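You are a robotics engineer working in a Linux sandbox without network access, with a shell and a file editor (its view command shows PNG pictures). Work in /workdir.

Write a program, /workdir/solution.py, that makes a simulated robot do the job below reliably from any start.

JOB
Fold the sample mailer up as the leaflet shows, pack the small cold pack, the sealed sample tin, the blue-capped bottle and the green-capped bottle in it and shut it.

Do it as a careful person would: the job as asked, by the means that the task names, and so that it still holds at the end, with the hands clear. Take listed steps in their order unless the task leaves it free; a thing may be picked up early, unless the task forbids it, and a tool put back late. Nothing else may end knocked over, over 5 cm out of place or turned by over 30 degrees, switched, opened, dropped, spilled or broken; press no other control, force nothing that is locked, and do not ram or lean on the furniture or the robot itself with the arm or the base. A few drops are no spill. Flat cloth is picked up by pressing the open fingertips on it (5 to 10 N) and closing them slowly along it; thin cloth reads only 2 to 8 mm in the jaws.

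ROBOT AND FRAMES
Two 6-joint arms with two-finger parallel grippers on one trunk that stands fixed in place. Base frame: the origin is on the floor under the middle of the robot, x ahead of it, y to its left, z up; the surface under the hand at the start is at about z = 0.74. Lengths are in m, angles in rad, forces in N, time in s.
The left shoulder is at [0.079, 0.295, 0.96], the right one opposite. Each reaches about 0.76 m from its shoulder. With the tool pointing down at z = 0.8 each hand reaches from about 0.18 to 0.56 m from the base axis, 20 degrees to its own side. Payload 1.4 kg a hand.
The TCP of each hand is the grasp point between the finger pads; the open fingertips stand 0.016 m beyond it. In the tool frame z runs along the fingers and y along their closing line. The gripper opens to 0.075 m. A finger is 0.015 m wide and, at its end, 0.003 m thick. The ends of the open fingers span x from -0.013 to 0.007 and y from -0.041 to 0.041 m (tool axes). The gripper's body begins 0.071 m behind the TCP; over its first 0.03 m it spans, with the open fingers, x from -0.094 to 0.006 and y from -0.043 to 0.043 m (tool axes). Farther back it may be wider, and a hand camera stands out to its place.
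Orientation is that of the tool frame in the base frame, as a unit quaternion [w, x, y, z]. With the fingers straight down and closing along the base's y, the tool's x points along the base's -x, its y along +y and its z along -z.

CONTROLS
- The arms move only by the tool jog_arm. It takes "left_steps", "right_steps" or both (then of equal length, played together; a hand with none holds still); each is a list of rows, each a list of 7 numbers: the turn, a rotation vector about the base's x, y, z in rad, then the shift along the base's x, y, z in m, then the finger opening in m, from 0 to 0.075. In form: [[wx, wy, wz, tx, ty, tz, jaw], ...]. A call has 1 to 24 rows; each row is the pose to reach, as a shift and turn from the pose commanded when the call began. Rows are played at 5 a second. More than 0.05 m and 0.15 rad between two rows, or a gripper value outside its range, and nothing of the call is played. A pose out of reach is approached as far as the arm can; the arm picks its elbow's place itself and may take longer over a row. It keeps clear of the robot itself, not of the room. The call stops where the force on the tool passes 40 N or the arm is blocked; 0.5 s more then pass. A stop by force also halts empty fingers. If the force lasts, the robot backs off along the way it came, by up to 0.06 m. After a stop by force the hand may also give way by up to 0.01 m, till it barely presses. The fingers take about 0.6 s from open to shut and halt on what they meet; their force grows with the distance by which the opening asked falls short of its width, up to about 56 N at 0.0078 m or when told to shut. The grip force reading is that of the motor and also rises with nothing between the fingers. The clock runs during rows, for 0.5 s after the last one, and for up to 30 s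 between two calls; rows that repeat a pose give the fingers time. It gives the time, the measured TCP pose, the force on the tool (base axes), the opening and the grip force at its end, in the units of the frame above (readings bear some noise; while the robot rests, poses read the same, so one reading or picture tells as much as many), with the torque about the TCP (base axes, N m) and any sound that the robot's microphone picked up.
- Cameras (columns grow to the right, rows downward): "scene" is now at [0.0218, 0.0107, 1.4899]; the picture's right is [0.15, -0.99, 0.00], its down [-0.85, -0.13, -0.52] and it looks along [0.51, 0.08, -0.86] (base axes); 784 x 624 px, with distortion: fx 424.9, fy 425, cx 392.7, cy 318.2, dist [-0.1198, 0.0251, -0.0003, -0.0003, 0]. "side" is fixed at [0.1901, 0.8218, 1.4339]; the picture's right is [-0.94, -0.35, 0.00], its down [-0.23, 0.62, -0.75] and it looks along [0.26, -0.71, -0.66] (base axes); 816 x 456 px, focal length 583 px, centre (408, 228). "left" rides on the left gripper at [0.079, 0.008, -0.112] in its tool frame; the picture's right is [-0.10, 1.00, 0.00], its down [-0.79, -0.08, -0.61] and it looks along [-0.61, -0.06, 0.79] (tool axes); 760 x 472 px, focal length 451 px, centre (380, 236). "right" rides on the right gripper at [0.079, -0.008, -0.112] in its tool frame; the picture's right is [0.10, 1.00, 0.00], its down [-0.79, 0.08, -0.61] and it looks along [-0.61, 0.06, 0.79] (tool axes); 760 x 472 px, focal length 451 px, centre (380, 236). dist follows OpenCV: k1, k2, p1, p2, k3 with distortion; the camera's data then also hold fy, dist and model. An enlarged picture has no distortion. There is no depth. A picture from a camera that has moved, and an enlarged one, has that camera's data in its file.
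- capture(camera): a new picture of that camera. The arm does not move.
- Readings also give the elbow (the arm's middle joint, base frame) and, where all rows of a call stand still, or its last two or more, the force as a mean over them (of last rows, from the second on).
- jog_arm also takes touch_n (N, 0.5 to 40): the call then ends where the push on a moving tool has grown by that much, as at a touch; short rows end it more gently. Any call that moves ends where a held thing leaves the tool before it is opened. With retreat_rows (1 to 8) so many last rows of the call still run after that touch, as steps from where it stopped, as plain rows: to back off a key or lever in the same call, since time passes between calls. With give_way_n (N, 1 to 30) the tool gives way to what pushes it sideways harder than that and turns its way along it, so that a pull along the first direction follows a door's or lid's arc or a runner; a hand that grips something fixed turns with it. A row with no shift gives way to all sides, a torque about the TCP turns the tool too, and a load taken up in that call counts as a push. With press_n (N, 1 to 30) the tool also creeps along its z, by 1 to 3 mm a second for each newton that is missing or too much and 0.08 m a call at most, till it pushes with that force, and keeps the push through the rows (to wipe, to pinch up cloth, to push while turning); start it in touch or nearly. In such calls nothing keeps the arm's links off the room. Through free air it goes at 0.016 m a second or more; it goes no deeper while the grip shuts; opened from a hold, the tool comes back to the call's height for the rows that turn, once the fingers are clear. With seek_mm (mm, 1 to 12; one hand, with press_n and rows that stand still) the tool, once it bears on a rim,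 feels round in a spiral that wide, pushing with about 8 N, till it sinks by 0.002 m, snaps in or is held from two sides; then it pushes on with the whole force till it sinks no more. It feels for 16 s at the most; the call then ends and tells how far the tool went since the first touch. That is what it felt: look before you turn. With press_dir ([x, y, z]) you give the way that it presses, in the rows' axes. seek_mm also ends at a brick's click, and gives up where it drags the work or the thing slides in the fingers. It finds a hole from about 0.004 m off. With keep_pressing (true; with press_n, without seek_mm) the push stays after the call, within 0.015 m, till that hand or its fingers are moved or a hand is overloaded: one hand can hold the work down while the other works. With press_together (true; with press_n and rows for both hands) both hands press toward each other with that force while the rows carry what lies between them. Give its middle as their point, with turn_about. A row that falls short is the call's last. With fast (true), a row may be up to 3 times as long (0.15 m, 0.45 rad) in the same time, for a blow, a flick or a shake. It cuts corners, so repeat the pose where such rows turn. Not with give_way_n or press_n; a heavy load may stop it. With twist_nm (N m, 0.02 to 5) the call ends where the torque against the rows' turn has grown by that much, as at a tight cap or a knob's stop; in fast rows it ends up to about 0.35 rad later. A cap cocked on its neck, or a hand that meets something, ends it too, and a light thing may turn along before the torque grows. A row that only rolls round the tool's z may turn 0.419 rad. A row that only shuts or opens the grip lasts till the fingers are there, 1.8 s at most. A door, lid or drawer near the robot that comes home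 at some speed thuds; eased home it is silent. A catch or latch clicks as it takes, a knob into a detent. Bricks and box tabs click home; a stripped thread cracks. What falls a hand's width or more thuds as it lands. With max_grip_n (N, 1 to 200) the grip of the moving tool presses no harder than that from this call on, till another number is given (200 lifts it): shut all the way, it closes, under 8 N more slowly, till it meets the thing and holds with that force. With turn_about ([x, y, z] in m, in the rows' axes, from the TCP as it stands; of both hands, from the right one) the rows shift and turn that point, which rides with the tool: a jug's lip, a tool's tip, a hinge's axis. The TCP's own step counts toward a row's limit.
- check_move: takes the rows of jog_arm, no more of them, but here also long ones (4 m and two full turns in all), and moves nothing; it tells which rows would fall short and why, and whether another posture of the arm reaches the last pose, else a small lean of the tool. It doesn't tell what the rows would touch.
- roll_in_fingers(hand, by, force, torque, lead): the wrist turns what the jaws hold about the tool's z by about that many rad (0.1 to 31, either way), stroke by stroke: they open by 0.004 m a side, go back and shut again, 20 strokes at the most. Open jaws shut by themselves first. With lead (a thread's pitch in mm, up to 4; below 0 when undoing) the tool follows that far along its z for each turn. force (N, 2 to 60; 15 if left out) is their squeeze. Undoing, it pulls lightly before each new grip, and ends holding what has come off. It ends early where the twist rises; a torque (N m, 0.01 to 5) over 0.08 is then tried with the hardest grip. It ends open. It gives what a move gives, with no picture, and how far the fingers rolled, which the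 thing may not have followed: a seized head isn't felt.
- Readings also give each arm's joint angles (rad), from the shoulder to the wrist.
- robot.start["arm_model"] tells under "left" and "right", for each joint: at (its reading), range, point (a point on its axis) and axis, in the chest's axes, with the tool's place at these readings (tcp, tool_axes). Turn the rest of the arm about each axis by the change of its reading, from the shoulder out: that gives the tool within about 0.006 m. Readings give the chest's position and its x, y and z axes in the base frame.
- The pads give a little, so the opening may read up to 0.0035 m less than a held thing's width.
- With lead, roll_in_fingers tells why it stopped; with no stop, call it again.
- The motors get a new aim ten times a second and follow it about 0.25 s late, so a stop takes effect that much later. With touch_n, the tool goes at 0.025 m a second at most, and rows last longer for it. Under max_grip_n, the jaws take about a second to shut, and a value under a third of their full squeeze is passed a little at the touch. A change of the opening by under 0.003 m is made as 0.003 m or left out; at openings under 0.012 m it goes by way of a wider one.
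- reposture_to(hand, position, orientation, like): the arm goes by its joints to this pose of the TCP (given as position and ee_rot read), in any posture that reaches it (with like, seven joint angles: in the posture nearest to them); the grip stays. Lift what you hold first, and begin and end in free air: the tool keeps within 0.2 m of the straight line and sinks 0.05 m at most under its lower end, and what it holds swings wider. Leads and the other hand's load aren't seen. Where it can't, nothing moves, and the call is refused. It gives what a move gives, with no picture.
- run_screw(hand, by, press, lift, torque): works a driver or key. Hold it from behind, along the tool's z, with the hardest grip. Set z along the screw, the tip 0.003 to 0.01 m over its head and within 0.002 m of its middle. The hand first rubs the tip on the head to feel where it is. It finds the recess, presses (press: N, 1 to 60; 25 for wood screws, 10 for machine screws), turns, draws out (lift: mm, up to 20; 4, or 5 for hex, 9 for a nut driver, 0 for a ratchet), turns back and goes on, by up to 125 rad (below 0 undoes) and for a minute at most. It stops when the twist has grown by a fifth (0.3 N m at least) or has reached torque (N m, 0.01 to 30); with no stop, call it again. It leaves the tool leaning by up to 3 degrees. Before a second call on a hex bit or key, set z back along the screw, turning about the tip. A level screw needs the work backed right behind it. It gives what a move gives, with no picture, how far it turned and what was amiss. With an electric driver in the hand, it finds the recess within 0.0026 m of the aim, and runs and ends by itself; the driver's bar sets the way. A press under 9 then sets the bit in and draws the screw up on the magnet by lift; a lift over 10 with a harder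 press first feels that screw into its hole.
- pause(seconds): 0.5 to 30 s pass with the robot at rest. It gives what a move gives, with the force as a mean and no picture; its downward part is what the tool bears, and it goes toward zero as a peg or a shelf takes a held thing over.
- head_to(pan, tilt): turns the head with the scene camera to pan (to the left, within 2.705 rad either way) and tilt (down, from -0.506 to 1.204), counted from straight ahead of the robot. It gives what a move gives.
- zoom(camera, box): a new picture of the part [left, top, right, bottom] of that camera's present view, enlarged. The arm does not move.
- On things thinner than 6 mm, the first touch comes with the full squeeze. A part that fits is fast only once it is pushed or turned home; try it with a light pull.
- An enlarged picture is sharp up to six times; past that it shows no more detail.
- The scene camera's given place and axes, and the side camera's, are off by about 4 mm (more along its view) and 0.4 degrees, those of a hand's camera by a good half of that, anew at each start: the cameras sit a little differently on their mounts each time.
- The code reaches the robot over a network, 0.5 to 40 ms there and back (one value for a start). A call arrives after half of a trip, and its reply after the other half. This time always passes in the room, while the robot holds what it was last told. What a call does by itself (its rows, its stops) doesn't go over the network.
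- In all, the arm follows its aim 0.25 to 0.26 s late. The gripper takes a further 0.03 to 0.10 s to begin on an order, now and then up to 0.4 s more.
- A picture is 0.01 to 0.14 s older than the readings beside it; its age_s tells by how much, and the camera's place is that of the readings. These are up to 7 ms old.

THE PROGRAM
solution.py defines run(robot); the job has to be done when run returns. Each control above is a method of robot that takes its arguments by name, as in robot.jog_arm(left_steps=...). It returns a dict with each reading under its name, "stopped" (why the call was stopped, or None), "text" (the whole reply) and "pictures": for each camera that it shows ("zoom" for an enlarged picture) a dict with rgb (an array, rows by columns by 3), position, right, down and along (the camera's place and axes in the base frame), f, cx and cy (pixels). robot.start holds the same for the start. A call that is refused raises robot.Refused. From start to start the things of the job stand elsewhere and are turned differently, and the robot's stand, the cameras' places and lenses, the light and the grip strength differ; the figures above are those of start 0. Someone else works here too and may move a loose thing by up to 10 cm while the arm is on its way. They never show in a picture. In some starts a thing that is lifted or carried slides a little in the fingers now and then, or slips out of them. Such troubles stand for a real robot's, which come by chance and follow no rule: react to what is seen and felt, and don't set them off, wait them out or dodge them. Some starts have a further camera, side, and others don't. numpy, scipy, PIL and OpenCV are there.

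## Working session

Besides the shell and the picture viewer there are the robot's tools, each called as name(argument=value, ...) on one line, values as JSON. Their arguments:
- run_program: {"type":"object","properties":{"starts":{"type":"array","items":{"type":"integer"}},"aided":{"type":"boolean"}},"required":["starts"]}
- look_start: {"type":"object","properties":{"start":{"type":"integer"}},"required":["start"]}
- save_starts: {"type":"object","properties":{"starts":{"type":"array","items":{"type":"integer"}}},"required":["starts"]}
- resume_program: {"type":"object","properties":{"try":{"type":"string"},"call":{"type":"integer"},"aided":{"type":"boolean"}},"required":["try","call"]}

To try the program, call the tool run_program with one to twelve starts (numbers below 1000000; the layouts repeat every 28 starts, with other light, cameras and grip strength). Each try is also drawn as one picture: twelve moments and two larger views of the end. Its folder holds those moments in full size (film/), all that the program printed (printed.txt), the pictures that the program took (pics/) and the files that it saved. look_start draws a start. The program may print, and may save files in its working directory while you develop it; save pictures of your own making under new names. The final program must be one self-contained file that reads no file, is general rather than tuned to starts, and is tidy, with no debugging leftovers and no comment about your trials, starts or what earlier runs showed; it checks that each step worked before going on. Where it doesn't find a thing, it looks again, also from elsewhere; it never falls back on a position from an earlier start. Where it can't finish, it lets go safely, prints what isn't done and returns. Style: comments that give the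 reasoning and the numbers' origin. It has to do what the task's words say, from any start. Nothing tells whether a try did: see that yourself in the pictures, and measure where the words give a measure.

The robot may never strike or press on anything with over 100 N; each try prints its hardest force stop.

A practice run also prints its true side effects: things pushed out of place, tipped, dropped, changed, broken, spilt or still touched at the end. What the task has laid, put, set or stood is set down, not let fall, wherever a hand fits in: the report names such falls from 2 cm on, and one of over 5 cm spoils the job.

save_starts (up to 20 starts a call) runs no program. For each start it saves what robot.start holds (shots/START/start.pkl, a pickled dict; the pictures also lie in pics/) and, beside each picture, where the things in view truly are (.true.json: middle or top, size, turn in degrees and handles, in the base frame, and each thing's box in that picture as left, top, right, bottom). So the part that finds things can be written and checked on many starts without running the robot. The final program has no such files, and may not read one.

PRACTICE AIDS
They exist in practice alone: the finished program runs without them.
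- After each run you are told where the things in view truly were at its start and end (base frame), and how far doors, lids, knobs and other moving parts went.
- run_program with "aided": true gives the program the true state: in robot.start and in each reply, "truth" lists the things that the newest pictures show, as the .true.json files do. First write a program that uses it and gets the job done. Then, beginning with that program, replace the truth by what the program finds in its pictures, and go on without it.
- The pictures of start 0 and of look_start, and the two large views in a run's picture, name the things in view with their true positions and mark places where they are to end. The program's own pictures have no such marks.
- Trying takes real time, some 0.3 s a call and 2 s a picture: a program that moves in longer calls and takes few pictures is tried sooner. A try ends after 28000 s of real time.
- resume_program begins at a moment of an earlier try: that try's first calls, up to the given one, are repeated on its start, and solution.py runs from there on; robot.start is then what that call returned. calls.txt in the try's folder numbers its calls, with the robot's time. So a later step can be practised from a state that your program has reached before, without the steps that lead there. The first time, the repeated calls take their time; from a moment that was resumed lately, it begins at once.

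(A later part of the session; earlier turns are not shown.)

```bash
cd /workdir; sed -n 420,830p dev/job.py
```

```text
                best = score.max(), dict(zip(self.rig.arms, (tracks[:, i] for i in pair))), (origins[-1], yaws[-1])
        if best[1] is None:
            raise Failed('the hands find no hold on the blank')
        self.planned = best[2]; print('drag', best[2])  #dev
        return best[1:]

    def drag(self, origin, yaw):
        """Two shut fingertips press on the blank with 6 N each and slide it along."""
        rig, box, down = self.rig, self.box, -6 * UP
        tracks, (origin, yaw) = self.plan_drag(origin, yaw)
        # A hand reaches a far point only if it leans back.
        leans = {a: lean(a, 20, np.interp(a.distance(T).max(), [0.45, 0.61], [0, 32]), 60) for a, T in tracks.items()}
        rig.move({a: [(T[0] + 0.06 * UP, leans[a], 0), (T[0] + 0.008 * UP,)] for a, T in tracks.items()})
        rig.settle(*rig.arms, within=0.003)
        rig.move({a: [(T[0],), (None, None, None, down)] for a, T in tracks.items()}, speed=0.012, hold=1)
        paths = {}
        for a, T in tracks.items():
            # The table's friction takes about 5 N along the track.
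            pull = 5 * unit(np.gradient(T, axis=0) + 1e-9) * min(1, np.linalg.norm(T[-1] - T[0]) / 0.01)
            pull[:, 0] = np.minimum(pull[:, 0], 1.5)
            paths[a] = [(p, None, None, down + force) for p, force in zip(T, pull)]
        rig.move(paths, speed=0.06, hold=1)
        # A fingertip that is to go away from the robot stays behind; it is aimed that much farther.
        lags = {a: (T[-1] - a.pose()[0])[0] for a, T in tracks.items()}
        late = {a: [(a.aim[0] + [lag + 0.006, 0, 0], None, None, a.push)] for a, lag in lags.items() if lag > 0.008}
        if late:
            rig.move(late, speed=0.06, hold=1)
        ends = {a: a.pose()[0] for a in rig.arms}
        rig.move({a: [(p, None, None, down / 2), (p + 0.002 * UP,), (p + 0.06 * UP,)] for a, p in ends.items()})
        # The blank slips a little, so the next look begins two thirds of the way along.
        box.origin, box.yaw = (box.origin + 2 * origin) / 3, (box.yaw + 2 * yaw) / 3

    def lift_edges(self):
        """The front wall and the flap are bent until their edges stand high enough for a fingertip to go under."""
        rig, box = self.rig, self.box
        # Of the two sides of the notch, the one nearer to x = 0.41 leaves the wrist more room to turn.
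        far = box.origin[0] > 0.405
        for arm, panel, edge, need in ((rig.right, 'front wall', (-119.3, 30 if far else -40), 14),
                                       (rig.left, 'flap', (284, 20 if far else -20), 17)):
            box.loose.append(panel)
            self.until(lambda: box.angles[panel] > need, partial(self.span_fold, arm, edge),
                       f'the {panel} could not be lifted', 7)

    def span_fold(self, arm, edge):
        """Bend a flat panel by the point edge of its free edge, with one open hand that spans its crease.

        The inner fingertip presses the next panel down, the outer pad grips the edge, and the hand rolls 40 degrees
        about the inner fingertip. A grip of 12 N lifts the edge and does not buckle the card.
        """
        rig, box = self.rig, self.box
        away = np.sign(edge[0]) * box.R[:, 0]
        axis = np.cross(away, UP)
        # The outer fingertip stands on the table, 3 mm (2.4 degrees) lower than the inner one.
        Q0 = rot(axis * np.radians(-2.4)) @ facing(away, 0, 12)
        s = -np.sign(Q0[:, 1] @ away)

        def inner(Q, jaw):
            return Q @ [0.007, s * jaw / 2, 0]
        pivot = box.at(*edge, 2) - 0.0705 * away
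        p = pivot - inner(Q0, 0.075)
        rig.move({arm: [(p + 0.06 * UP, Q0, 0.075), (p + 0.007 * UP,)]})
        rig.settle(arm)
        rig.move({arm: [(p,), (None, None, None, wrench(-10 * UP, inner(Q0, 0)))]}, speed=0.012, hold=1)
        rig.go(arm, pivot - inner(Q0, 0.0705), push=wrench(-18 * UP, inner(Q0, 0.03)))
        rig.grip(arm, 5, force=12)
        span, path = np.clip(arm.width, 0.066, 0.072), []
        print('  span', arm.width, end='')  #dev
        for turn in range(5, 41, 5):
            Q = rot(axis * np.radians(turn)) @ Q0
            # The crease takes 0.2 N m once it is bent by 25 degrees.
            push = wrench(-18 * UP, inner(Q, span)) + np.r_[0, 0, 0, 0.2 * min(turn / 25, 1) * axis]
            path.append((pivot - inner(Q, span), Q, 0, push))
        rig.move({arm: path}, hold=1)
        print('  top', arm.width)  #dev
        arm.jaw = 0.075
        rig.go(arm, push=arm.push, hold=1, max_grip_n=200)
        top = arm.aim[0]
        rig.move({arm: [(top + 0.002 * UP,), (top + 0.03 * UP + 0.005 * away,), (p + 0.06 * UP, Q0)]})
        self.park(arm)

    # ---------------------------------------------------------------------------------------- front and back walls

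    def on_wall(self, end, angle, r, out, force=0):
        """A path's point: the shut fingertips r mm up the outer face of the front (end -1) or back wall (end 1)."""
        box, a = self.box, np.radians(angle)
        up, normal = np.array([end * np.cos(a), 0, np.sin(a)]), np.array([-end * np.sin(a), 0, np.cos(a)])
        # Half of the card, and as much of a fingertip's 3 mm as faces it.
        clear = 1.5 + 3 * abs(np.sin(np.radians(angle + out)))
        p = box.at(*([54 * end, WALL_Y, 1.5] + r * up - clear * normal))
        return p, facing(end * box.R[:, 0], out), 0, force * box.R @ normal

    def wall_arc(self, end, first, last, rest):
        """The path that takes a wall from one angle to another; rest: where it would stay by itself."""
        # The hand leans out as far as the table allows, and behind the back wall as far as the lid needs.
        leans = ([25, 60, 140], [55, 55, 52]) if end < 0 else ([45, 90, 140], [70, 52, 44])
        path = []
        for angle in np.linspace(first, last, 2 + int(abs(last - first) / 12)):
            r = np.interp(angle, [60, 140], [56, 52])
            path.append(self.on_wall(end, angle, r, np.interp(angle, *leans), crease_force(angle, rest, r)))
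        return path

    def press_base(self, arm, x, y, Q, force, come=(0, 0, 0)):
        """The shut fingertips come down, by way of this offset, and hold the base on the table."""
        rig = self.rig
        # The lowest corner of the leaning fingertips lies this far below their middle.
        p = self.box.at(x, y, 3) + (0.003 * abs(Q[2, 1]) + 0.007 * abs(Q[2, 0])) * UP
        rig.move({arm: [(p + come + 0.1 * UP, Q, 0), (p + come + 0.012 * UP,), (p + 0.008 * UP,)]})
        rig.settle(arm, within=0.003)
        # Any faster, the hard touch would set off the robot's force stop.
        rig.move({arm: [(p - 0.001 * UP,), (None, None, None, -force * UP)]}, speed=0.012, hold=1)

    def let_up(self, arm, shift):
        p = arm.pose()[0]
        self.rig.move({arm: [(p,), (p + 0.008 * UP,), (p + shift,)]})

    def crease(self, arm, end, angle):
        """Push a wall on to this angle, hold it there, and let it come back.

        Held for a while, a crease keeps two thirds of its bend beyond 12 degrees; 155 leave a wall just past upright.
        """
        rig, box = self.rig, self.box
        Q, extra = arm.aim[1], 0
        for k in range(6):
            x, _, z = box.local(arm.pose()[0])
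            r = np.hypot(end * x - 54, z - 1.5)
            now = np.degrees(np.arctan2(z - 1.5, end * x - 54) + 2 / r)
            print('  wall', round(now), round(r), round(extra, 1))  #dev
            if k and now > angle - 2:
                break
            # Half a newton more for each mm that is missing.
            extra = min(extra + (0.5 * np.radians(angle - now) * r if k else 0), 17)
            p, _, _, push = self.on_wall(end, angle, np.clip(r, 48, 55), 45, crease_force(angle, 0, 52) + extra)
            rig.go(arm, p, Q, 0, push, speed=0.04, hold=1)
        rig.pause(25)
        rest = 0.667 * (angle - 12)
        rig.move({arm: self.wall_arc(end, angle - 8, rest - 20, rest + 10)}, speed=0.08)

    def raise_back(self):
        """The right hand holds the base. The left goes under the flap, swings lid and wall up, and pushes the wall."""
        rig, box, y = self.rig, self.box, WALL_Y
        left, right = rig.arms
        X, rest = box.R[:, 0], box.angles['back wall']
        rig.go(left, box.at(295, y, 80), facing(X, 58), 0)
        self.press_base(right, -28, y, facing(-X, 33), 22)
        if rest < 35:
            rig.go(left, box.at(295, y, 15))
            rig.settle(left)
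            # The fingertip creeps outward as it goes: sliding inward, its friction would fold the lid's crease.
            swing = [self.on_wall(1, a, np.interp(a, [14, 108], [200, 208]), np.interp(a, [44, 108], [60, 45]), 1)
                     for a in np.linspace(14, 116, 10)]
            back = [self.on_wall(1, a, 205, out) for a, out in ((85, 52), (70, 58), (55, 64), (40, 68))]
            rig.move({left: [(box.at(260, y, 12),)] + swing + back}, speed=0.09)
            rest = 42
        rig.go(left, box.at(190, y, 60), facing(X, 70), speed=0.09)
        rig.move({left: [(box.at(130, y, 36),)] + self.wall_arc(1, 40, 136, rest)}, speed=0.06)
        # Bent that far, the wall presses its ears on the side walls and leaves them, and the lid, bent backward.
        box.angles.update({'back wall': 88, 'lid': -22, 'left back ear': -43, 'right back ear': -43})
        self.crease(left, 1, 156)
        self.let_up(right, 0.1 * UP - 0.05 * X)
        rig.go(left, box.at(200, y, 90), facing(X, 55))
        self.park()

    def over_the_lid(self):
        """While the mailer lies across, the left hand's way from its own side to the base."""
        box = self.box
        return [(box.at(x, WALL_Y, 260), facing(box.R[:, 0], 0, 40)) for x in (190, -15)]

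    def raise_front(self):
        """The left hand holds the base from above; the right goes under the front wall's edge and pushes it over."""
        rig, box, y = self.rig, self.box, WALL_Y
        left, right = rig.arms
        X, rest = box.R[:, 0], box.angles['front wall']
        rig.move({left: self.over_the_lid() + [(box.at(-15, y, 150), facing(X, 0, 22), 0)],
                  right: [(box.at(-132, y, 60), facing(-X, 55), 0)]})
        # The left hand comes down clear of the standing lid and only then moves up to the back wall.
        self.press_base(left, 17, -10, facing(X, 0, 27), 15, come=-0.025 * X)
        # The edge stands 16 mm high or more; the fingertips' lowest corner passes 2 mm over the table.
        rig.move({right: [(box.at(-128, y, 50),), (box.at(-128, y, 14),)]})
        rig.settle(right, within=0.003)
        rig.go(right, box.at(-126, y, 7.5), speed=0.015)
        rig.settle(right)
        rig.go(right, box.at(-110, y, 9), speed=0.02)
        rig.move({right: self.wall_arc(-1, 25, 138, rest)}, speed=0.06)
        box.angles.update({'front wall': 92, 'left front ear': -43, 'right front ear': -43})
        self.crease(right, -1, 155)
        self.let_up(left, 0.1 * UP - 0.025 * X)
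        rig.move({right: [(box.at(-140, -10, 80),), (PARK * [1, -1, 1], DOWN)], left: self.over_the_lid()[::-1]})
        self.park()

    def back_wall(self):
        self.box.loose += ['back wall', 'lid']
        self.until(lambda: self.box.angles['back wall'] > 78, self.raise_back, 'the back wall does not stand')

    def front_wall(self):
        self.until(lambda: self.box.angles['front wall'] > 80, self.raise_front, 'the front wall does not stand')
        self.box.loose.remove('front wall')

    # ----------------------------------------------------------------------------- holding it by the front wall

    def on_front(self, arm, y):
        """The pose of a hand that pinches the upright front wall from above, 23 mm down from its edge."""
        box, tilt = self.box, ry(-2)
        return box.at(*([-54, y, 1.5] + tilt @ [0, 0, 42])), box.R @ tilt @ lean(arm, 25, 0, 90)

    def take_front(self, arm, y):
        rig = self.rig
        p, Q = self.on_front(arm, y)
        rig.move({arm: [(p - 0.06 * Q[:, 2], Q, 0.04), (p,)]})
        rig.settle(arm, within=0.003)
        rig.grip(arm, 4)
        # The card reads 2 mm between the pads.
        if not 0.0008 < arm.width < 0.006:
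            raise Stopped('the front wall was missed')
        arm.load = self.box

    def unpinch(self, arm, jaw):
        """Open the fingers, give them time, and draw them back along their length."""
        p, Q = arm.aim
        arm.load = None
        self.rig.move({arm: [(None,), (None, None, jaw), (None,), (None,), (p - 0.06 * Q[:, 2],)]})

    def square_up(self, within=0.015, degrees=5):
        """The left hand carries the mailer by its front wall to its home, with the lid away from the robot."""
        rig, box, arm, y = self.rig, self.box, self.rig.left, -20

        def go():
            if box.yaw > 30:
                rig.move({arm: self.over_the_lid() + [(box.at(-45, WALL_Y, 120), facing(box.R[:, 0], 0, 27))]})
            self.take_front(arm, y)
            path = []
            for origin, yaw in zip(np.linspace(box.origin, self.home, 12), np.linspace(box.yaw, 0, 12)):
                box.origin, box.yaw = origin, yaw
                p, Q = self.on_front(arm, y)
                path.append((p + 0.006 * UP, Q))
            rig.move({arm: path + [(p + 0.002 * UP,)]}, speed=0.08)
            rig.settle(arm, within=0.003)
            self.unpinch(arm, 0.03)
            self.park(arm)
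        self.until(partial(box.lies_at, self.home, 0, within, degrees), go, 'the mailer could not be set square')

    def hold_for(self, worker, y=50):
        """The other hand pinches the front wall, y mm to its own side, and presses the mailer on the table."""
        arm = self.rig.other(worker)
        if self.holder is arm and arm.width > 0.0008:
            return
        self.let_go()
        self.square_up(0.03, 10)
        self.take_front(arm, y * arm.side)
        self.rig.go(arm, push=-12 * UP)
        self.holder = arm
        self.look()
        self.held = self.box.local(arm.pose()[0]), self.box.yaw, arm.pose()[1]

    def follow(self):
        """The model goes with the hand that holds the mailer, as that hand gives way."""
        box, (p, Q), (point, yaw, Q0) = self.box, self.holder.pose(), self.held
        box.yaw = yaw + np.degrees(rotvec(Q @ Q0.T)[2])
        box.origin = np.r_[(p - box.R @ point / 1000)[:2], TABLE]

    def let_go(self):
        if self.holder:
            self.unpinch(self.holder, 0.03)
            self.park(self.holder)
            self.holder = None

    def come_near(self, arm):
        """With the mailer held by the other hand, this one comes to its side of it, in front of the lid's wing."""
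        self.hold_for(arm)
        self.rig.go(arm, self.box.at(-20, 220 * arm.side, 125), self.box.R @ lean(arm, 35, 10, 30))

    # -------------------------------------------------------------------------------------------------------- ears

    def on_ear(self, arm, wall, angle, Q, r=41, pushing=True):
        """A path's point: the shut fingertips r mm along the outer face of an ear of the front or back wall."""
        box, s, a, end = self.box, arm.side, np.radians(angle), 1 if wall == 'back' else -1
        # Pushed low, the ear bends and not its wall; the fingers stay above the flat side wall's 3 mm.
        r, z = np.interp(angle, [90, 150], [r, 38]), np.interp(angle, [80, 120], [22, 17])
        crease = np.array([end * (54 + z / np.tan(np.radians(box.angles[wall + ' wall']))), s * 100.2, z])
        out, normal = np.array([-end * np.sin(a), s * np.cos(a), 0]), np.array([-end * np.cos(a), -s * np.sin(a), 0])
        clear = 1.5 + 6 * abs(Q[:, 0] @ normal) + 3 * abs(Q[:, 1] @ normal)
        # An ear's crease is under a third as long as a wall's, and takes 1.5 N mm a degree.
        force = pushing * np.clip(angle + 25, 0, 22 + 0.35 * angle) * 1.5 / r
        return box.at(*(crease + r * out - clear * normal)), box.R @ Q, 0, force * box.R @ normal

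    def start_back_ear(self, arm):
        """Bring the back ear forward with the hand held low, under the lid's wing; gives whether it came."""
        rig, box = self.rig, self.box
        aside, first = box.R @ [0, 0.05 * arm.side, 0], min(box.angles[arm.name + ' back ear'], 0)

        def at(angle, r, pushing=True):
            return self.on_ear(arm, 'back', angle, lean(arm, 60, np.interp(angle, [-40, 0], [16, 8])), r, pushing)
        behind = box.at(71 - 45 * np.sin(np.radians(first)), 126 * arm.side, 22)
        rig.move({arm: [(behind + 1.4 * aside + 0.05 * UP, at(first, 36)[1], 0), (behind + aside,)]})
        rig.settle(arm, within=0.003)
        rig.move({arm: [(behind,), at(first, 36)]}, speed=0.05)
        rig.track(arm, [at(a, np.interp(a, [30, 90], [36, 32])) for a in np.linspace(first, 90, 9)[1:]], 0.05)
        print('  ear1', box.local(arm.pose()[0]), box.local(arm.aim[0]))  #dev
        # The fingertips are aimed at x = 22; if they are held back, the wall has given way instead of the ear.
        came = box.local(arm.pose()[0])[0] < 36
        rig.pause(1)
        arm.bias[:] = 0
        rig.move({arm: [at(a, 32, False) for a in (60, 30, 5)]}, speed=0.08)
        rig.go(arm, arm.aim[0] + 1.2 * aside + 0.02 * UP)
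        return came

    def fold_ear(self, arm, wall):
        """Push an ear round into the mailer; held at 145 degrees, it comes back to about 86."""
        rig, box = self.rig, self.box
        aside = box.R @ [0, 0.05 * arm.side, 0]

        def at(angle, pushing=True):
            # The hand keeps clear of the lid's wing at the back, and of the front wall's top at the front.
            Q = (lean(arm, 36, 27, 88) if wall == 'back' else
                 lean(arm, 42, np.interp(angle, [40, 140], [20, -8]), np.interp(angle, [90, 160], [90, 60])))
            return self.on_ear(arm, wall, angle, Q, pushing=pushing)
        if wall == 'back':
            first, last, wide = -5, 142, np.zeros(3)
            rig.go(arm, R=at(first)[1])
        else:
            first, last, wide = box.angles[arm.name + ' front ear'] - 22, 147, -0.014 * box.R[:, 0]
        p, Q = at(first)[:2]
        rig.move({arm: [(p + wide + aside + 0.04 * UP, Q, 0), (p + wide + 0.5 * aside + 0.003 * UP,), (p,)]}, speed=0.1)
        rig.track(arm, [at(a) for a in (*np.arange(first + 22, last - 8, 16), last, last)], 0.06)
        rig.pause(15)
        arm.bias[:] = 0
        rig.move({arm: [at(a, False) for a in (115, 90, 65)]}, speed=0.08)
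        rig.go(arm, arm.aim[0] + 1.2 * aside + 0.04 * UP)

    def ear(self, arm, wall):
        box, ear = self.box, f'{arm.name} {wall} ear'

        def go():
            self.come_near(arm)
            if wall == 'front' or self.start_back_ear(arm):
                self.fold_ear(arm, wall)
            self.park(arm)
            box.angles[ear] = 86
        # An ear that is in lies within the mailer's outline and keeps the expected angle; one that is not shows.
        self.look(ear)
        self.until(lambda: box.angles[ear] > 65, go, f'the {ear} does not stay in', panels=[ear])
        box.angles[ear] = 88

    # -------------------------------------------------------------------------------------------------- side walls

    def straighten(self, arm):
        """Draw the lid forward by its top, which brings a leaning back wall upright."""
        rig, box, s = self.rig, self.box, arm.side
        self.come_near(arm)
        rig.move({arm: [(box.at(0, 170 * s, 190), box.R @ lean(arm, 45, 38)), (box.at(150, 125 * s, 190),),
                        (box.at(150, 65 * s, 182),)]})
        rig.go(arm, box.at(55, 65 * s, 188), speed=0.08, hold=2)
        rig.move({arm: [(box.at(115, 65 * s, 186),), (box.at(115, 150 * s, 195),), (box.at(0, 200 * s, 150),)]},
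                 speed=0.08)
        self.park(arm)

    def beside(self, arm, y, z, out, push=(0, 0), back=22, x=-8):
        """A path's point for the shut fingertips at the arm's own side wall; y and the push count outward."""
        box, s = self.box, arm.side
        return box.at(x, s * y, z), box.R @ rx(-s * out) @ ry(-back) @ DOWN, 0, box.R @ [0, s * push[0], push[1]]

    def astride(self, arm, y, z, out, jaw, push=(0, 0), back=45):
        """As beside, for the open hand's inner fingertip. It leans back so that its palm is over the wall's top."""
        p, Q, _, push = self.beside(arm, y, z, out, push, back, 28)
        return p + arm.side * jaw / 2 * Q[:, 1], Q, jaw, push

    def swing_side(self, arm, reach):
        """Swing the side up against the ears; it reaches this far from its crease (135 mm while it is flat)."""
        rig, holder, edge = self.rig, self.holder, 103.3 + reach
        # The holder lifts the mailer, so that the fingertips can go under the side's edge.
        p = holder.aim[0]
        rig.move({arm: [self.beside(arm, edge + y, z, 55, back=5, x=-22) for y, z in ((22, 70), (18, 13))],
                  holder: [(None,), (p + 0.028 * UP,)]})
        rig.settle(arm, holder, within=0.003)
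        rig.go(arm, *self.beside(arm, edge - 16, 10, 55, back=5, x=-22), speed=0.05)
        rig.move({holder: [(p,), (None, None, None, -12 * UP)]}, speed=0.04)
        self.follow()
        path = []
        for angle in np.linspace(10, 90, 8):
            # About the outer wall's crease, with the fingertips near the edge; the crease takes 0.12 N m.
            a, r = np.radians(angle), reach - np.interp(angle, [10, 90], [14, 23])
            y, z = 103.3 + r * np.cos(a) + 4 * np.sin(a), 1.5 + r * np.sin(a) - 3 * np.cos(a)
            path.append(self.beside(arm, y, z, np.interp(angle, [50, 90], [55, 45]),
                                    120 / r * np.array([-np.sin(a), np.cos(a)]),
                                    min(22, angle / 2), np.interp(angle, [10, 90], [-22, -8])))
        rig.move({arm: path}, speed=0.08)
        self.follow()

    def bend_top(self, arm):
        """Bend the upper part of the side that has been swung up in over the ears."""
        rig, path = self.rig, []
        for angle in range(0, 106, 15):
            # About the outer wall's top. That crease has to break before the inner wall's, or it never bends.
            cos, sin = np.cos(np.radians(angle)), np.sin(np.radians(angle))
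            y, z = 103.3 - 38 * sin + 4 * cos, 66.4 + 38 * cos + 4 * sin
            path.append(self.beside(arm, y, z, np.interp(angle, [0, 90], [45, 30]), (-3.5 * cos, -3.5 * sin)))
        rig.track(arm, path, 0.06)
        rig.pause(10)
        arm.bias[:] = 0
        way_out = (85, 95, 36), (125, 100, 45), (180, 82, 45)
        rig.move({arm: [self.beside(arm, *point) for point in way_out]}, speed=0.1)

    def roll_side(self, arm, rolled):
        """The open hand straddles the wall; its inner fingertip rolls the inner wall down as the jaws close in."""
        rig = self.rig
        if rolled:
            # A side that has sprung back from a roll is too low for the inner fingertip: the outer one raises it.
            entry, raising = (140, 94, 58), [(96, 96, 58, 0.07, (-1, 0.5)), (72, 98, 50, 0.07, (-2, 0)),
                                             (54, 90, 34, 0.07, (-2, -1))]
        else:
            entry, raising = (155, 102, 45), [(100, 102, 36, 0.07, (-1, -0.5)), (64, 94, 26, 0.07, (-1, -1.5))]
        rig.go(arm, *self.astride(arm, *entry, 0.07), hold=3)
```

```bash
cd /workdir; sed -n 830,1212p dev/job.py; cat dev/x.py dev/dbg.py dev/build.sh dev/final.sh dev/ol.py; cat /tmp/t.py
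```

```text
        rig.go(arm, *self.astride(arm, *entry, 0.07), hold=3)
        for part in (raising, [(56, 78, 19, 0.07, (0, -2.5)), (54, 63, 12, 0.066, (0, -3))],
                     [(55, 44, 6, 0.054, (0, -3))], [(63, 30, 2, 0.044, (0, -2))], [(76, 22, 0, 0.03, (0, -1))]):
            self.follow()
            rig.track(arm, [self.astride(arm, *point) for point in part], 0.05)
        arm.bias[:] = 0
        rig.move({arm: [self.astride(arm, 86, 21, 0, 0.02), self.astride(arm, 91, 21, 0, 0.013)]})

    def seat_side(self, arm):
        """Squeeze the wall near its foot, and press its top with the palm, so that the tabs click into their slots."""
        rig, box, s = self.rig, self.box, arm.side
        for _ in range(3):
            rig.go(arm, *self.astride(arm, 99, 21, 0, 0), hold=5, max_grip_n=200)
            print('  squeezed', box.local(arm.pose()[0]), arm.width)  #dev
            # Outer wall, ear and inner wall are 9 mm together.
            if arm.width < 0.0105:
                break
            rig.go(arm, *self.astride(arm, 82, 20, 0, 0.024, (0, -3)), hold=2)
        # With the grip eased, and then opened, the inner wall can slide down between the pads.
        p, Q = self.astride(arm, 99, 17, 0, 0, back=51)[:2]
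        rig.go(arm, p, Q, push=wrench(-18 * UP, Q @ PALM), hold=3, max_grip_n=8)
        rig.go(arm, jaw=0.014, push=wrench(-22 * UP, Q @ PALM), hold=3)
        self.peek(box.at(0, 100 * s, 50), half=130)  #dev
        way_out = [(None, None, 0.026), (box.at(10, 99 * s, 100), Q), (box.at(-10, 160 * s, 120),)]
        rig.move({arm: way_out}, max_grip_n=200)

    def side_wall(self, arm):
        box, clicks = self.box, self.rig.clicks
        outer, top, inner = panels = [arm.name + part for part in (' outer wall', ' wall top', ' inner wall')]
        locked = dict(zip(panels, (90, 87, 93)))

        def go():
            self.come_near(arm)
            fold = box.angles[top] + box.angles[inner]
            rolled = fold > 85
            if rolled and box.angles[outer] < 40:
                # Held upright for a while, the outer wall comes to stay at about 50 degrees.
                self.swing_side(arm, 65)
                self.rig.pause(10)
                self.rig.go(arm, *self.beside(arm, 185, 40, 55), speed=0.05)
            elif fold < 35 or box.angles[outer] < 35:
                self.swing_side(arm, 135)
                self.bend_top(arm)
            box.angles.update(locked)
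            self.roll_side(arm, rolled)
            self.seat_side(arm)
            self.park(arm)
        # A leaning back wall holds its ear up under the wall's top, and the tabs can't reach their slots.
        self.until(lambda: box.angles['back wall'] > 85, partial(self.straighten, arm), 'the back wall does not stand')
        self.until(lambda: box.angles[outer] > 83 and self.rig.clicks > clicks, go,
                   f'the {arm.name} side wall does not lock', panels=panels)
        box.angles.update(locked)

    def side_walls(self):
        for arm in self.rig.arms:
            self.side_wall(arm)
        self.box.loose.remove('back wall')
        self.box.angles['back wall'] = 90

    # ----------------------------------------------------------------------------------------------------- packing

    def in_mailer(self, x, y, z, back, askew=0):
        """The pose of a hand that reaches into the mailer and leans back by so many degrees.

        Near a side wall it also leans inward, a degree for each mm, as its fingers thicken toward their roots.
        """
        return self.box.at(x, y, z), self.box.R @ rx(y - np.clip(y, -62, 62)) @ rz(askew) @ ry(-back) @ DOWN

    def come_over(self, arm, x, y, Q, back):
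        """From the arm's own side, over the side wall (66 mm high), to 85 mm above this point of the floor."""
        rig, box, s, y = self.rig, self.box, arm.side, np.clip(y, -63, 63)
        rig.go(arm, box.at(-10, 240 * s, 55), box.R @ ry(-back) @ DOWN)
        rig.move({arm: [(box.at(-10, 190 * s, 112),), (box.at(x, y, 110), Q), (box.at(x, y, 85),)]})
        rig.settle(arm)

    def stow(self, arm, item, z, back):
        """Move the held thing, just above the floor, up to its neighbour, set it down and leave."""
        rig, box, y = self.rig, self.box, item.berth[1]
        # It goes a little toward the back, which leaves the flap room behind the front wall.
        rig.go(arm, *self.in_mailer(8, y, z + 4, back), speed=0.03)
        rig.settle(arm)
        rig.go(arm, box.at(8, y, z), speed=0.015, hold=1)
        print('  placed', box.local(arm.pose()[0]), arm.width, back)  #dev
        arm.load, item.centre = None, box.at(8, y, 0)
        rig.go(arm, jaw=item.width + 0.005, hold=3)
        rig.go(arm, box.at(0, np.clip(y, -60, 60), 100), speed=0.08)
        rig.go(arm, box.at(-20, 200 * arm.side, 130))

    def place(self, arm, item, taken):
        """Lower the held thing into the mailer; taken: how far the hand leaned back when it took the thing."""
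        rig, box = self.rig, self.box
        entry, _, rise = item.berth
        # Leaning back by under 22 degrees, the hand would push the lid. A thing that is tilted for that hangs lower.
        back = max(taken, 22)
        z = rise + 1000 * (item.grip_z + BOARD) + 0.5 * (back - taken)
        self.come_over(arm, 2, entry, self.in_mailer(0, entry, 0, back)[1], back)
        for way in (entry, entry + 4 * np.sign(entry)):
            rig.go(arm, box.at(4, way, 44), speed=0.06)
            rig.settle(arm)
            rig.go(arm, box.at(4, way, z), speed=0.03, hold=1)
            print('  lowered', box.local(arm.pose()[0]), box.local(arm.aim[0]), arm.width)  #dev
            # The arm trails by up to 4 mm; on its neighbour's edge, the thing stays 12 mm too high.
            high = box.local(arm.pose()[0])[2] - z
            if high < 6:
                break
        if high > 9:
            raise Stopped(f'the {item.name} is caught on something')
        self.stow(arm, item, z, back)

    def shift(self, item):
        """Take a thing that lies amiss in the mailer again where it is, and move it to its berth."""
        rig, box, back = self.rig, self.box, 24
        x, y, yaw = item.packed_at
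        arm = rig.left if y > 0 else rig.right
        # Any nearer to the front wall, the leaning fingers would rest on its top.
        p, Q = self.in_mailer(max(x, -14), y, 1000 * (item.grip_z + BOARD) + item.berth[2] / 2, back,
                              0 if item.round else np.clip((yaw + 90) % 180 - 90, -20, 20))
        arm.jaw = item.width + 0.012
        self.come_over(arm, max(x, -14), y, Q, back)
        rig.go(arm, p + 0.022 * UP, speed=0.06)
        rig.settle(arm)
        rig.go(arm, p, speed=0.03, hold=1)
        rig.grip(arm, 8, force=20)
        print('  regrasp', box.local(arm.pose()[0]), box.local(p), arm.width)  #dev
        # A finger that has come to rest on a neighbour holds the thing that much higher up.
        z = max(box.local(p)[2], box.local(arm.pose()[0])[2])
        if arm.holds(item):
            rig.go(arm, box.at(max(x, -14), y, z + 4), speed=0.03)
        self.stow(arm, item, z, back)
        self.park(arm)

    def opening(self):
        """A picture of the mailer's opening, and the mask of that opening."""
        corners = np.array([self.box.at(x, y, 66) for x in (-50, 50) for y in (-93, 93)])
        picture = self.picture(corners)
        return picture, picture.cover(picture.light, [corners])[1]

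    def seen_inside(self, item):
        """How much of the thing's hues the head sees in the mailer; 1 for its whole outline."""
        picture, inside = self.opening()
        seen = sum(picture.maps[hue][inside > 0].sum() for hue, _, _ in item.parts)
        print('  packed?', item.name, round(seen / picture.cover(picture.light, item.solids(*self.box.origin[:2], 0))[1].sum(), 2))  #dev
        return seen / picture.cover(picture.light, item.solids(*self.box.origin[:2], 0))[1].sum()

    def at_berth(self, item):
        """Find the thing among those packed before it; gives whether it leaves the next one and the lid room."""
        box, (picture, inside) = self.box, self.opening()

        def pose(x, y, yaw):
            return *box.at(x, y, 0)[:2], box.yaw + yaw
        for other in self.items:
            if other is not item and other.packed_at:
                inside *= 1 - picture.cover(picture.light, other.solids(*pose(*other.packed_at)))[1]
        item.fit(picture, inside, [pose(*v) for v in itertools.product((-15, 8), range(-80, 81, 8), (0, 180))])
        item.packed_at = *box.local(item.centre)[:2], item.yaw - box.yaw
        x, y, _ = np.array([box.local(p) for p in np.concatenate(item.solids(*item.centre[:2], item.yaw))]).T
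        print('  lies', item.name, np.round(item.packed_at, 1), round(x.min()), round(np.abs(y).max()))  #dev
        # The flap (3 mm) slides down the front wall at x = -52.5, and the wings' inner faces are at y = 88.5.
        return x.min() > -45 and np.abs(y).max() < 88 and abs(item.packed_at[1] - item.berth[1]) < 9

    def pack(self, item):
        def go():
            self.let_go()
            self.find_items([item])
            arm, back = self.pick(item)
            if back in PACKING_LEANS:
                self.look()
                self.place(arm, item, back)
            else:
                self.set_aside(arm, item, back)
            self.park(arm)
        # The front wall and a bottle's label hide up to half of a thing that is in.
        before = self.seen_inside(item)
        self.until(lambda: self.seen_inside(item) > before + 0.3, go, f'the {item.name} is not packed', 7)
        # A thing may have slid in the fingers. If it stays amiss, the lid will show whether that matters.
        self.repeat(partial(self.at_berth, item), partial(self.shift, item), 3)

    # ----------------------------------------------------------------------------------------- flap, wings and lid

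    def bend_flap(self, arm):
        """Pinch the flap by its corner and roll it over; from 116 degrees it comes back to about 62."""
        rig, box, s = self.rig, self.box, arm.side
        x, z = unit([1, -s, 0]), unit([-1, -s, 0])

        def pinching(lid, flap):
            p, R = box.on('flap', (258, 62 * s, 1.5), lid=lid, flap=flap)
            return p, R @ np.c_[x, np.cross(z, x), z]
        # The lid leans back meanwhile, so that the hand need not go so low over the mailer.
        first, bent, eased = (box.angles['lid'], box.angles['flap']), (-30, 116), (-22, 65)
        p, Q = pinching(*first)
        rig.move({arm: [(box.at(20, 200 * s, 200), box.R @ lean(arm, 45, 20, -40), 0.075),
                        (p + box.R @ [0, 0.06 * s, 0], Q), (p,)]})
        rig.settle(arm, within=0.003)
        rig.grip(arm, 5)
        rig.move({arm: [pinching(*a) for a in np.linspace(first, bent, 10)]})
        rig.settle(arm, within=0.003)
        rig.pause(3)
        arm.bias[:] = 0
        rig.move({arm: [pinching(*a) for a in np.linspace(bent, eased, 6)]})
        self.unpinch(arm, 0.04)
        rig.go(arm, box.at(20, 200 * s, 200), box.R @ lean(arm, 45, 20, 0))

    def flap(self):
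        box, arm = self.box, self.rig.left

        def go():
            self.hold_for(arm, 40)
            self.bend_flap(arm)
            self.park(arm)
            box.angles['flap'] = 61
        self.until(lambda: box.angles['flap'] > 50, go, 'the flap does not stay bent')

    def start_wing(self, arm):
        """Pinch the wing and turn it as far as the flap leaves the fingers room; the lid comes upright with it.

        A mere push on a flat wing would fold the lid forward instead. From 72 degrees the wing comes back to 36.
        """
        rig, box, wing = self.rig, self.box, arm.name + ' wing'
        upright = box.on(wing, np.zeros(3), lid=0, **{wing: 0})[1]

        def pinching(lid, angle):
            p, R = box.on(wing, (170, 118 * arm.side, 1.5), lid=lid, **{wing: angle})
            return p, R @ upright.T @ box.R @ lean(arm, 66, 0, 90)
        # The hand comes from 15 degrees in front of the wing: pointing straight along y, its wrist would be stretched.
        first, bent, eased = (box.angles['lid'], 15), (8, 72), (1, 36)
        p, Q = pinching(*first)
        rig.move({arm: [(box.at(30, 215 * arm.side, 130), box.R @ lean(arm, 60, 10, 60), 0.06),
                        (p - 0.06 * Q[:, 2], Q), (p,)]})
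        rig.settle(arm, within=0.003)
        rig.grip(arm, 4)
        print('  wing pinch', arm.width)  #dev
        rig.move({arm: [pinching(*a) for a in np.linspace(first, bent, 7)]}, hold=2)
        self.peek(box.at(60, 90 * arm.side, 110), half=170)  #dev
        rig.move({arm: [pinching(*a) for a in np.linspace(bent, eased, 3)]})
        self.unpinch(arm, 0.02)
        self.peek(box.at(60, 90 * arm.side, 110), half=170)  #dev
        box.angles.update(zip(('lid', wing), eased))

    def on_wing(self, arm, y, n, jaw, push=(0, 0), lid=0):
        """A path's point; y, n: how far the front pad's tip is outside the wing's crease and in front of the lid."""
        box, s = self.box, arm.side
        p, R = box.on('lid', (164, s * (91.6 + y), 1.5 + n), lid=lid)
        Q = box.R @ lean(arm, np.interp(y, [-20, 30], [75, 66]), 0, 90)
        return p + jaw / 2 * box.R[:, 0], Q, jaw, R @ [0, s * push[0], push[1]]

    def bend_wing(self, arm):
        """The front finger sweeps the wing round while the other stays behind the lid; then the two squeeze it."""
        rig, box, s = self.rig, self.box, arm.side
        lid = box.angles['lid']
        rig.move({arm: [(box.at(30, 215 * s, 130), box.R @ lean(arm, 60, 10, 60), 0.02),
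                        self.on_wing(arm, 95, 10, 0.02, lid=lid), self.on_wing(arm, 85, -33, 0.02, lid=lid)]})
        rig.settle(arm, within=0.004)
        rig.go(arm, *self.on_wing(arm, 30, -33, 0.02, lid=lid), speed=0.08)
        rig.settle(arm, within=0.003)
        path = []
        for angle in range(10, 131, 20):
            a = np.radians(angle)
            out, normal = np.array([np.cos(a), np.sin(a)]), np.array([-np.sin(a), np.cos(a)])
            y, n = np.interp(angle, [30, 90], [31, 37]) * out - (1.5 + 3 * max(np.cos(a), 0)) * normal
            # At first the push bends the lid forward too, by up to 15 degrees.
            path.append(self.on_wing(arm, y, n, np.interp(angle, [10, 70], [0.02, 0.075]),
                                     np.interp(angle, [10, 130], [1.5, 3]) * normal,
                                     np.interp(angle, [10, 90], [lid + 15, -5])))
        rig.track(arm, path + [self.on_wing(arm, -30, 24, 0.045, (-1.5, 0))], 0.06)
        # 18 mm at 30 mm from the crease make 156 degrees, which leave it at 90. Past 96 it would meet a bottle.
        rig.go(arm, *self.on_wing(arm, -30, 15, 0.018, (-1.5, 0)), speed=0.06, hold=20)
        self.peek(box.at(60, 90 * s, 110), half=170)  #dev
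        arm.bias[:] = 0
        # The wing stands out 57 mm, so the wide-open fingers just pass it and the lid.
        rig.move({arm: [self.on_wing(arm, -25, 63, 0.075), self.on_wing(arm, 70, 63, 0.075),
                        (box.at(-10, 210 * s, 140), box.R @ lean(arm, 45, 15, 60))]}, speed=0.08)

    def wing(self, arm):
        box, wing = self.box, arm.name + ' wing'

        def go():
            self.hold_for(arm, 40)
            if box.angles[wing] < 15:
                self.start_wing(arm)
            self.bend_wing(arm)
            self.park(arm)
            box.angles[wing] = 89
        # The wing's slanted edge finds its way inside the side wall from 80 degrees on.
        self.until(lambda: box.angles[wing] > 80, go, f'the {wing} does not stay bent', panels=[wing])

    def astride_lid(self, arm, back):
        """The hand with its jaws opening along the mailer's x, and the direction from the near finger to the far."""
        Q = self.box.R @ lean(arm, 28, back, 90)
        return Q, Q[:, 1] * np.sign(Q[:, 1] @ self.box.R[:, 0])

    def on_flap(self, arm, lid, flap, back, force=0, off=0):
        """A path's point: the near fingertip on the flap, the far one on the lid or, while that is steep, behind it."""
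        box, (Q, across) = self.box, self.astride_lid(arm, back)
        p = box.on('flap', (264, 0, -off), lid=lid, flap=flap)[0]
        hinge, R = box.on('lid', (118.6, 0, 0), lid=lid)
        jaw = np.interp(flap, [91, 100], [0.075, min((hinge - p) @ R[:, 2] / (across @ R[:, 2]), 0.075)])
        return p + jaw / 2 * across, Q, jaw, force * unit(box.R[:, 0] - UP)

    def on_lid(self, arm, lid, force, back=10, jaw=0.06):
        """A path's point: the far fingertip on the lid, 31 mm from its front edge."""
        Q, across = self.astride_lid(arm, back)
        return self.box.on('lid', (192, 0, 0), lid=lid)[0] - jaw / 2 * across, Q, jaw, -force * UP

    def back_up(self, arm):
        """The shut fingers stand behind the back wall, so that the mailer can't be pushed away."""
        box, s = self.box, arm.side
        self.rig.move({arm: [(box.at(85, 150 * s, 130), box.R @ lean(arm, 54, 0, 90), 0), (box.at(80, -15 * s, 48),),
                             (box.at(68, -15 * s, 48),)]})
        self.rig.settle(arm, within=0.002)

    def tuck(self, arm):
        """Bring the lid down with the flap bent in so far (114 degrees) that its edge passes inside the front wall."""
        rig, box, other = self.rig, self.box, self.rig.other(arm)
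        lid, s = box.angles['lid'], other.side
        # A lid that is part of the way down already is not lifted again, as long as the flap can still go in.
        least = min(lid + 4, 44)
        p, Q = self.on_flap(arm, lid, min(box.angles['flap'], 55), np.interp(lid, [0, 50], [36, 18]), off=14)[:2]
        rig.go(other, box.at(-20, 200 * s, 140))
        # The other hand finds room behind the mailer once the lid leans forward by 25 degrees.
        if lid > 25:
            self.back_up(other)
        rig.move({arm: [(box.at(0, 170 * arm.side, 220), Q, 0.075), (p + box.R @ [0, 0.13 * arm.side, 0.015],),
                        (p + 0.015 * UP,), (p,)]})
        rig.track(arm, [self.on_flap(arm, max(a, least), flap, np.interp(max(a, least), [0, 32], [32, 20]), force)
                        for a, flap, force in ((0, 76, 1), (15, 86, 2), (24, 94, 2.5), (32, 100, 3))], 0.06)
        if lid <= 25:
            self.back_up(other)
        rig.track(arm, [self.on_flap(arm, max(a, least), flap, back, 4) for a, flap, back in
                        ((40, 108, 25), (46, 113, 29), (50, 114, 32), (56, 114, 36), (62, 112, 40))], 0.05)
        self.peek(box.at(0, 0, 70), half=170)  #dev
        # The flap is in from 56 degrees on. The near finger rises off it while the far one keeps the lid down.
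        rig.track(arm, [self.on_lid(arm, a, 4, back, jaw)
                        for a, back, jaw in ((68, 32, 0.041), (73, 22, 0.044), (78, 12, 0.05))], 0.05)
        self.peek(box.at(0, 0, 70), half=170)  #dev
        arm.bias[:] = 0
        rig.move({arm: [self.on_lid(arm, 84, 4)], other: [(box.at(85, -15 * s, 55),), (box.at(90, 150 * s, 130),)]},
                 speed=0.08)

    def press_lid(self, arm, force):
        """Held down for a while, the lid's crease loses most of its spring, and the flap's friction keeps it shut."""
        rig = self.rig
        rig.move({arm: [self.on_lid(arm, 89, 4), self.on_lid(arm, 89, force)]}, speed=0.05, hold=2)
        print('  lid', self.box.local(arm.pose()[0]), arm.force)  #dev
        rig.pause(25)
        self.let_up(arm, 0.06 * UP)
        self.peek(self.box.at(0, 0, 50), half=170)  #dev

    def shut(self):
        rig, box, arm = self.rig, self.box, self.rig.right

        def done():
            # From the head, a lid that is over a third of the way down lies within the mailer's outline;
            # from then on the print on it tells its angle.
            picture = self.picture(np.concatenate(box.solids()))
            box.angles['lid'] = box.printed_angle(picture) or min(box.angles['lid'], 35)
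            return box.angles['lid'] > 86

        def go():
            # Only a flap that is inside the front wall keeps the lid down farther than 65 degrees.
            if box.angles['lid'] < 65:
                self.tuck(arm)
                self.press_lid(arm, 9)
            else:
                p, Q, jaw, _ = self.on_lid(arm, box.angles['lid'], 0)
                rig.move({arm: [(p + 0.06 * UP, Q, jaw), (p + 0.012 * UP,)]})
                self.press_lid(arm, 18)
            self.park()
            box.angles.update({'lid': 90, 'flap': 89})
        self.until(lambda: not self.holder, self.let_go, 'the front wall is not let go')
        self.until(done, go, 'the lid does not stay shut')


def run(robot):
    job = Job(robot)
    steps = job.steps()
    for k, (_, step) in enumerate(steps):
        try:
            step()
        except Failed as reason:
            job.retreat()
            print(f'Stopped, because {reason}. Not done: ' + '; '.join(name for name, _ in steps[k:]) + '.')
            return
    print('The mailer is folded, packed and shut.')
@guard
def run(robot):
    begin(robot)
    stages()

import pickle, os, glob
np.set_printoptions(precision=4, suppress=True, linewidth=200)
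def save_state(obj, name):
    _reg()
    rig = getattr(obj, 'rig', obj); robot = rig.robot; rig.robot = None; rep = rig.reply; rig.reply = None
    pickle.dump(obj, open(f'state_{name}.pkl', 'wb')); rig.robot = robot; rig.reply = rep
    print('CHECKPOINT', name, 'time', rep['time'])
def load_state(robot, path):
    _reg()
    obj = pickle.load(open(path, 'rb')); rig = getattr(obj, 'rig', obj); rig.robot = robot; rig.reply = robot.start
    return obj
def zoom_at(robot, cam, view, P, half):
    u, v = view.project(P); H, W = view.rgb.shape[:2]; a = half; b = half * H / W
    u = np.clip(u, a, W - a); v = np.clip(v, b, H - b)
    return robot.zoom(camera=cam, box=[int(u - a), int(v - b), int(u + a), int(v + b)])
def short(n): return ''.join(w[0] for w in n[14:].split()).upper() if n[14:] not in ('lid',) else 'lid'
def tr(r):
    t = r.get('truth', []); m = [x for x in t if x['name'] == 'sample mailer']
    return (f"{m[0]['centre']} y{m[0]['yaw'] + 90} t{m[0]['tilt']} " if m else '') + ' '.join(f"{short(x['name'])}={x['now']:.0f}" for x in sorted(t, key=lambda x: x['name']) if 'now' in x and abs(x['now']) > 0.6)
import sys, types
def _reg():
    m = types.ModuleType('devmod'); m.__dict__.update(globals()); sys.modules['devmod'] = m
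    for v in list(globals().values()):
        if isinstance(v, type) and v.__module__ in ('<run_path>', 'devmod'): v.__module__ = 'devmod'
#!/bin/bash
cd /workdir; cat dev/core.py dev/see.py dev/model.py dev/blank.py dev/job.py dev/dbg.py dev/e_job.py "$@" > solution.py; python3 -m py_compile solution.py
#!/bin/bash
cd /workdir; cat dev/core.py dev/see.py dev/model.py dev/blank.py dev/job.py | grep -v '#dev$' > solution.py; python3 -m py_compile solution.py; awk 'length>120{print FILENAME": "FNR": "length}' solution.py; wc -l solution.py
"""offline helpers: load saved pictures with the current sources"""
import json,glob,numpy as np
from PIL import Image
src=''.join(open(f'/workdir/dev/{n}.py').read() for n in 'core see model blank job'.split())
exec(compile(src,'src','exec'))
def raw(f):
    j=json.load(open(f[:-4]+'.json')); j['rgb']=np.array(Image.open(f).convert('RGB'))
    j.setdefault('f',j.get('fx')); return j
def pic(f): return Picture(raw(f))
def pics(d): return sorted(glob.glob(f'/workdir/runs/{d}/pics/*.png'),key=lambda f:int(f.split('/')[-1].split('_')[0]))
def backdrop_of(d):
    fs=[f for f in pics(d) if f.endswith('zoom.png')]
    p=pic(fs[0]); box=Mailer(); box.find_flat(p); e,s=find_table(p)
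    return find_backdrop(p,box,e,s),e,s
def outline(im,p,solids,col=(255,0,0)):
    for c in solids:
        cv2.polylines(im,[cv2.convexHull(np.round(p.project(c)).astype(np.int32))],True,col,1)
    return im
import io,contextlib,sys
exec(open('/workdir/dev/ol.py').read())
from multiprocessing import Pool
OLD={}
exec(compile(''.join(open(f).read() for f in ['/workdir/dev/old/core_081.py','/workdir/dev/old/see_081.py']),'o','exec'),OLD)
def one(d):
    out=[]
    with contextlib.redirect_stdout(io.StringIO()):
        B,e,s=backdrop_of(d)
        fs=[f for f in pics(d) if not f.endswith(('zoom.png','scene.png','side.png'))][16:]
        for f in fs:
            p=pic(f); aim=p.c+p.R[:,2]*0; on=p.behind(B)==MAT
            ray=p.R@np.array([0,(130-236)/451,1]); aim=p.c+ray*(0.755-p.c[2])/ray[2]
            got=[]
            its=things_to_pack()
            for k in (3,2,0,1):
                it=its[k]
                if Shape.find(it,p,B,[np.zeros(3)]+[g.centre for g in got]): got.append(it)
            got=[g for g in got if np.linalg.norm(g.centre[:2]-aim[:2])<0.04]
            if not got: out.append((f,None)); continue
            it=got[0]; k=its.index(it); o=OLD['things_to_pack']()[k]; o.fit(p,B,[*it.centre[:2],it.yaw])
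            fill=it.score/p.cover(p.light,it.solids(*it.centre[:2],it.yaw))[1].sum()
            st=it.stands(p,on); ratio=it.on_edge.score/it.score if it.on_edge else 0
            d_=(it.centre-o.centre)*1000 if o.centre is not None else np.full(3,99.)
            out.append((f,k,fill,np.linalg.norm(d_),ratio,bool(st),it.centre,it.yaw))
    return out
ds=[x.split('/')[-1] for x in sorted(glob.glob('/workdir/runs/08[01]_start*'))]
with Pool(6) as P: R=sum(P.map(one,ds),[])
import pickle; pickle.dump(R,open('/tmp/R.pkl','wb'))
print('none',[r[0][14:] for r in R if r[1] is None])
for k in range(4):
    A=np.array([r[2:5] for r in R if r[1]==k]); print(k,len(A),'fill',np.percentile(A[:,0],[0,10,50]).round(2),'moved',np.percentile(A[:,1],[50,90,100]).round(1),'ratio',np.percentile(A[:,2],[50,100]).round(2))
print([(r[0][14:],round(r[3],1)) for r in R if r[1] is not None and r[3]>3])
```

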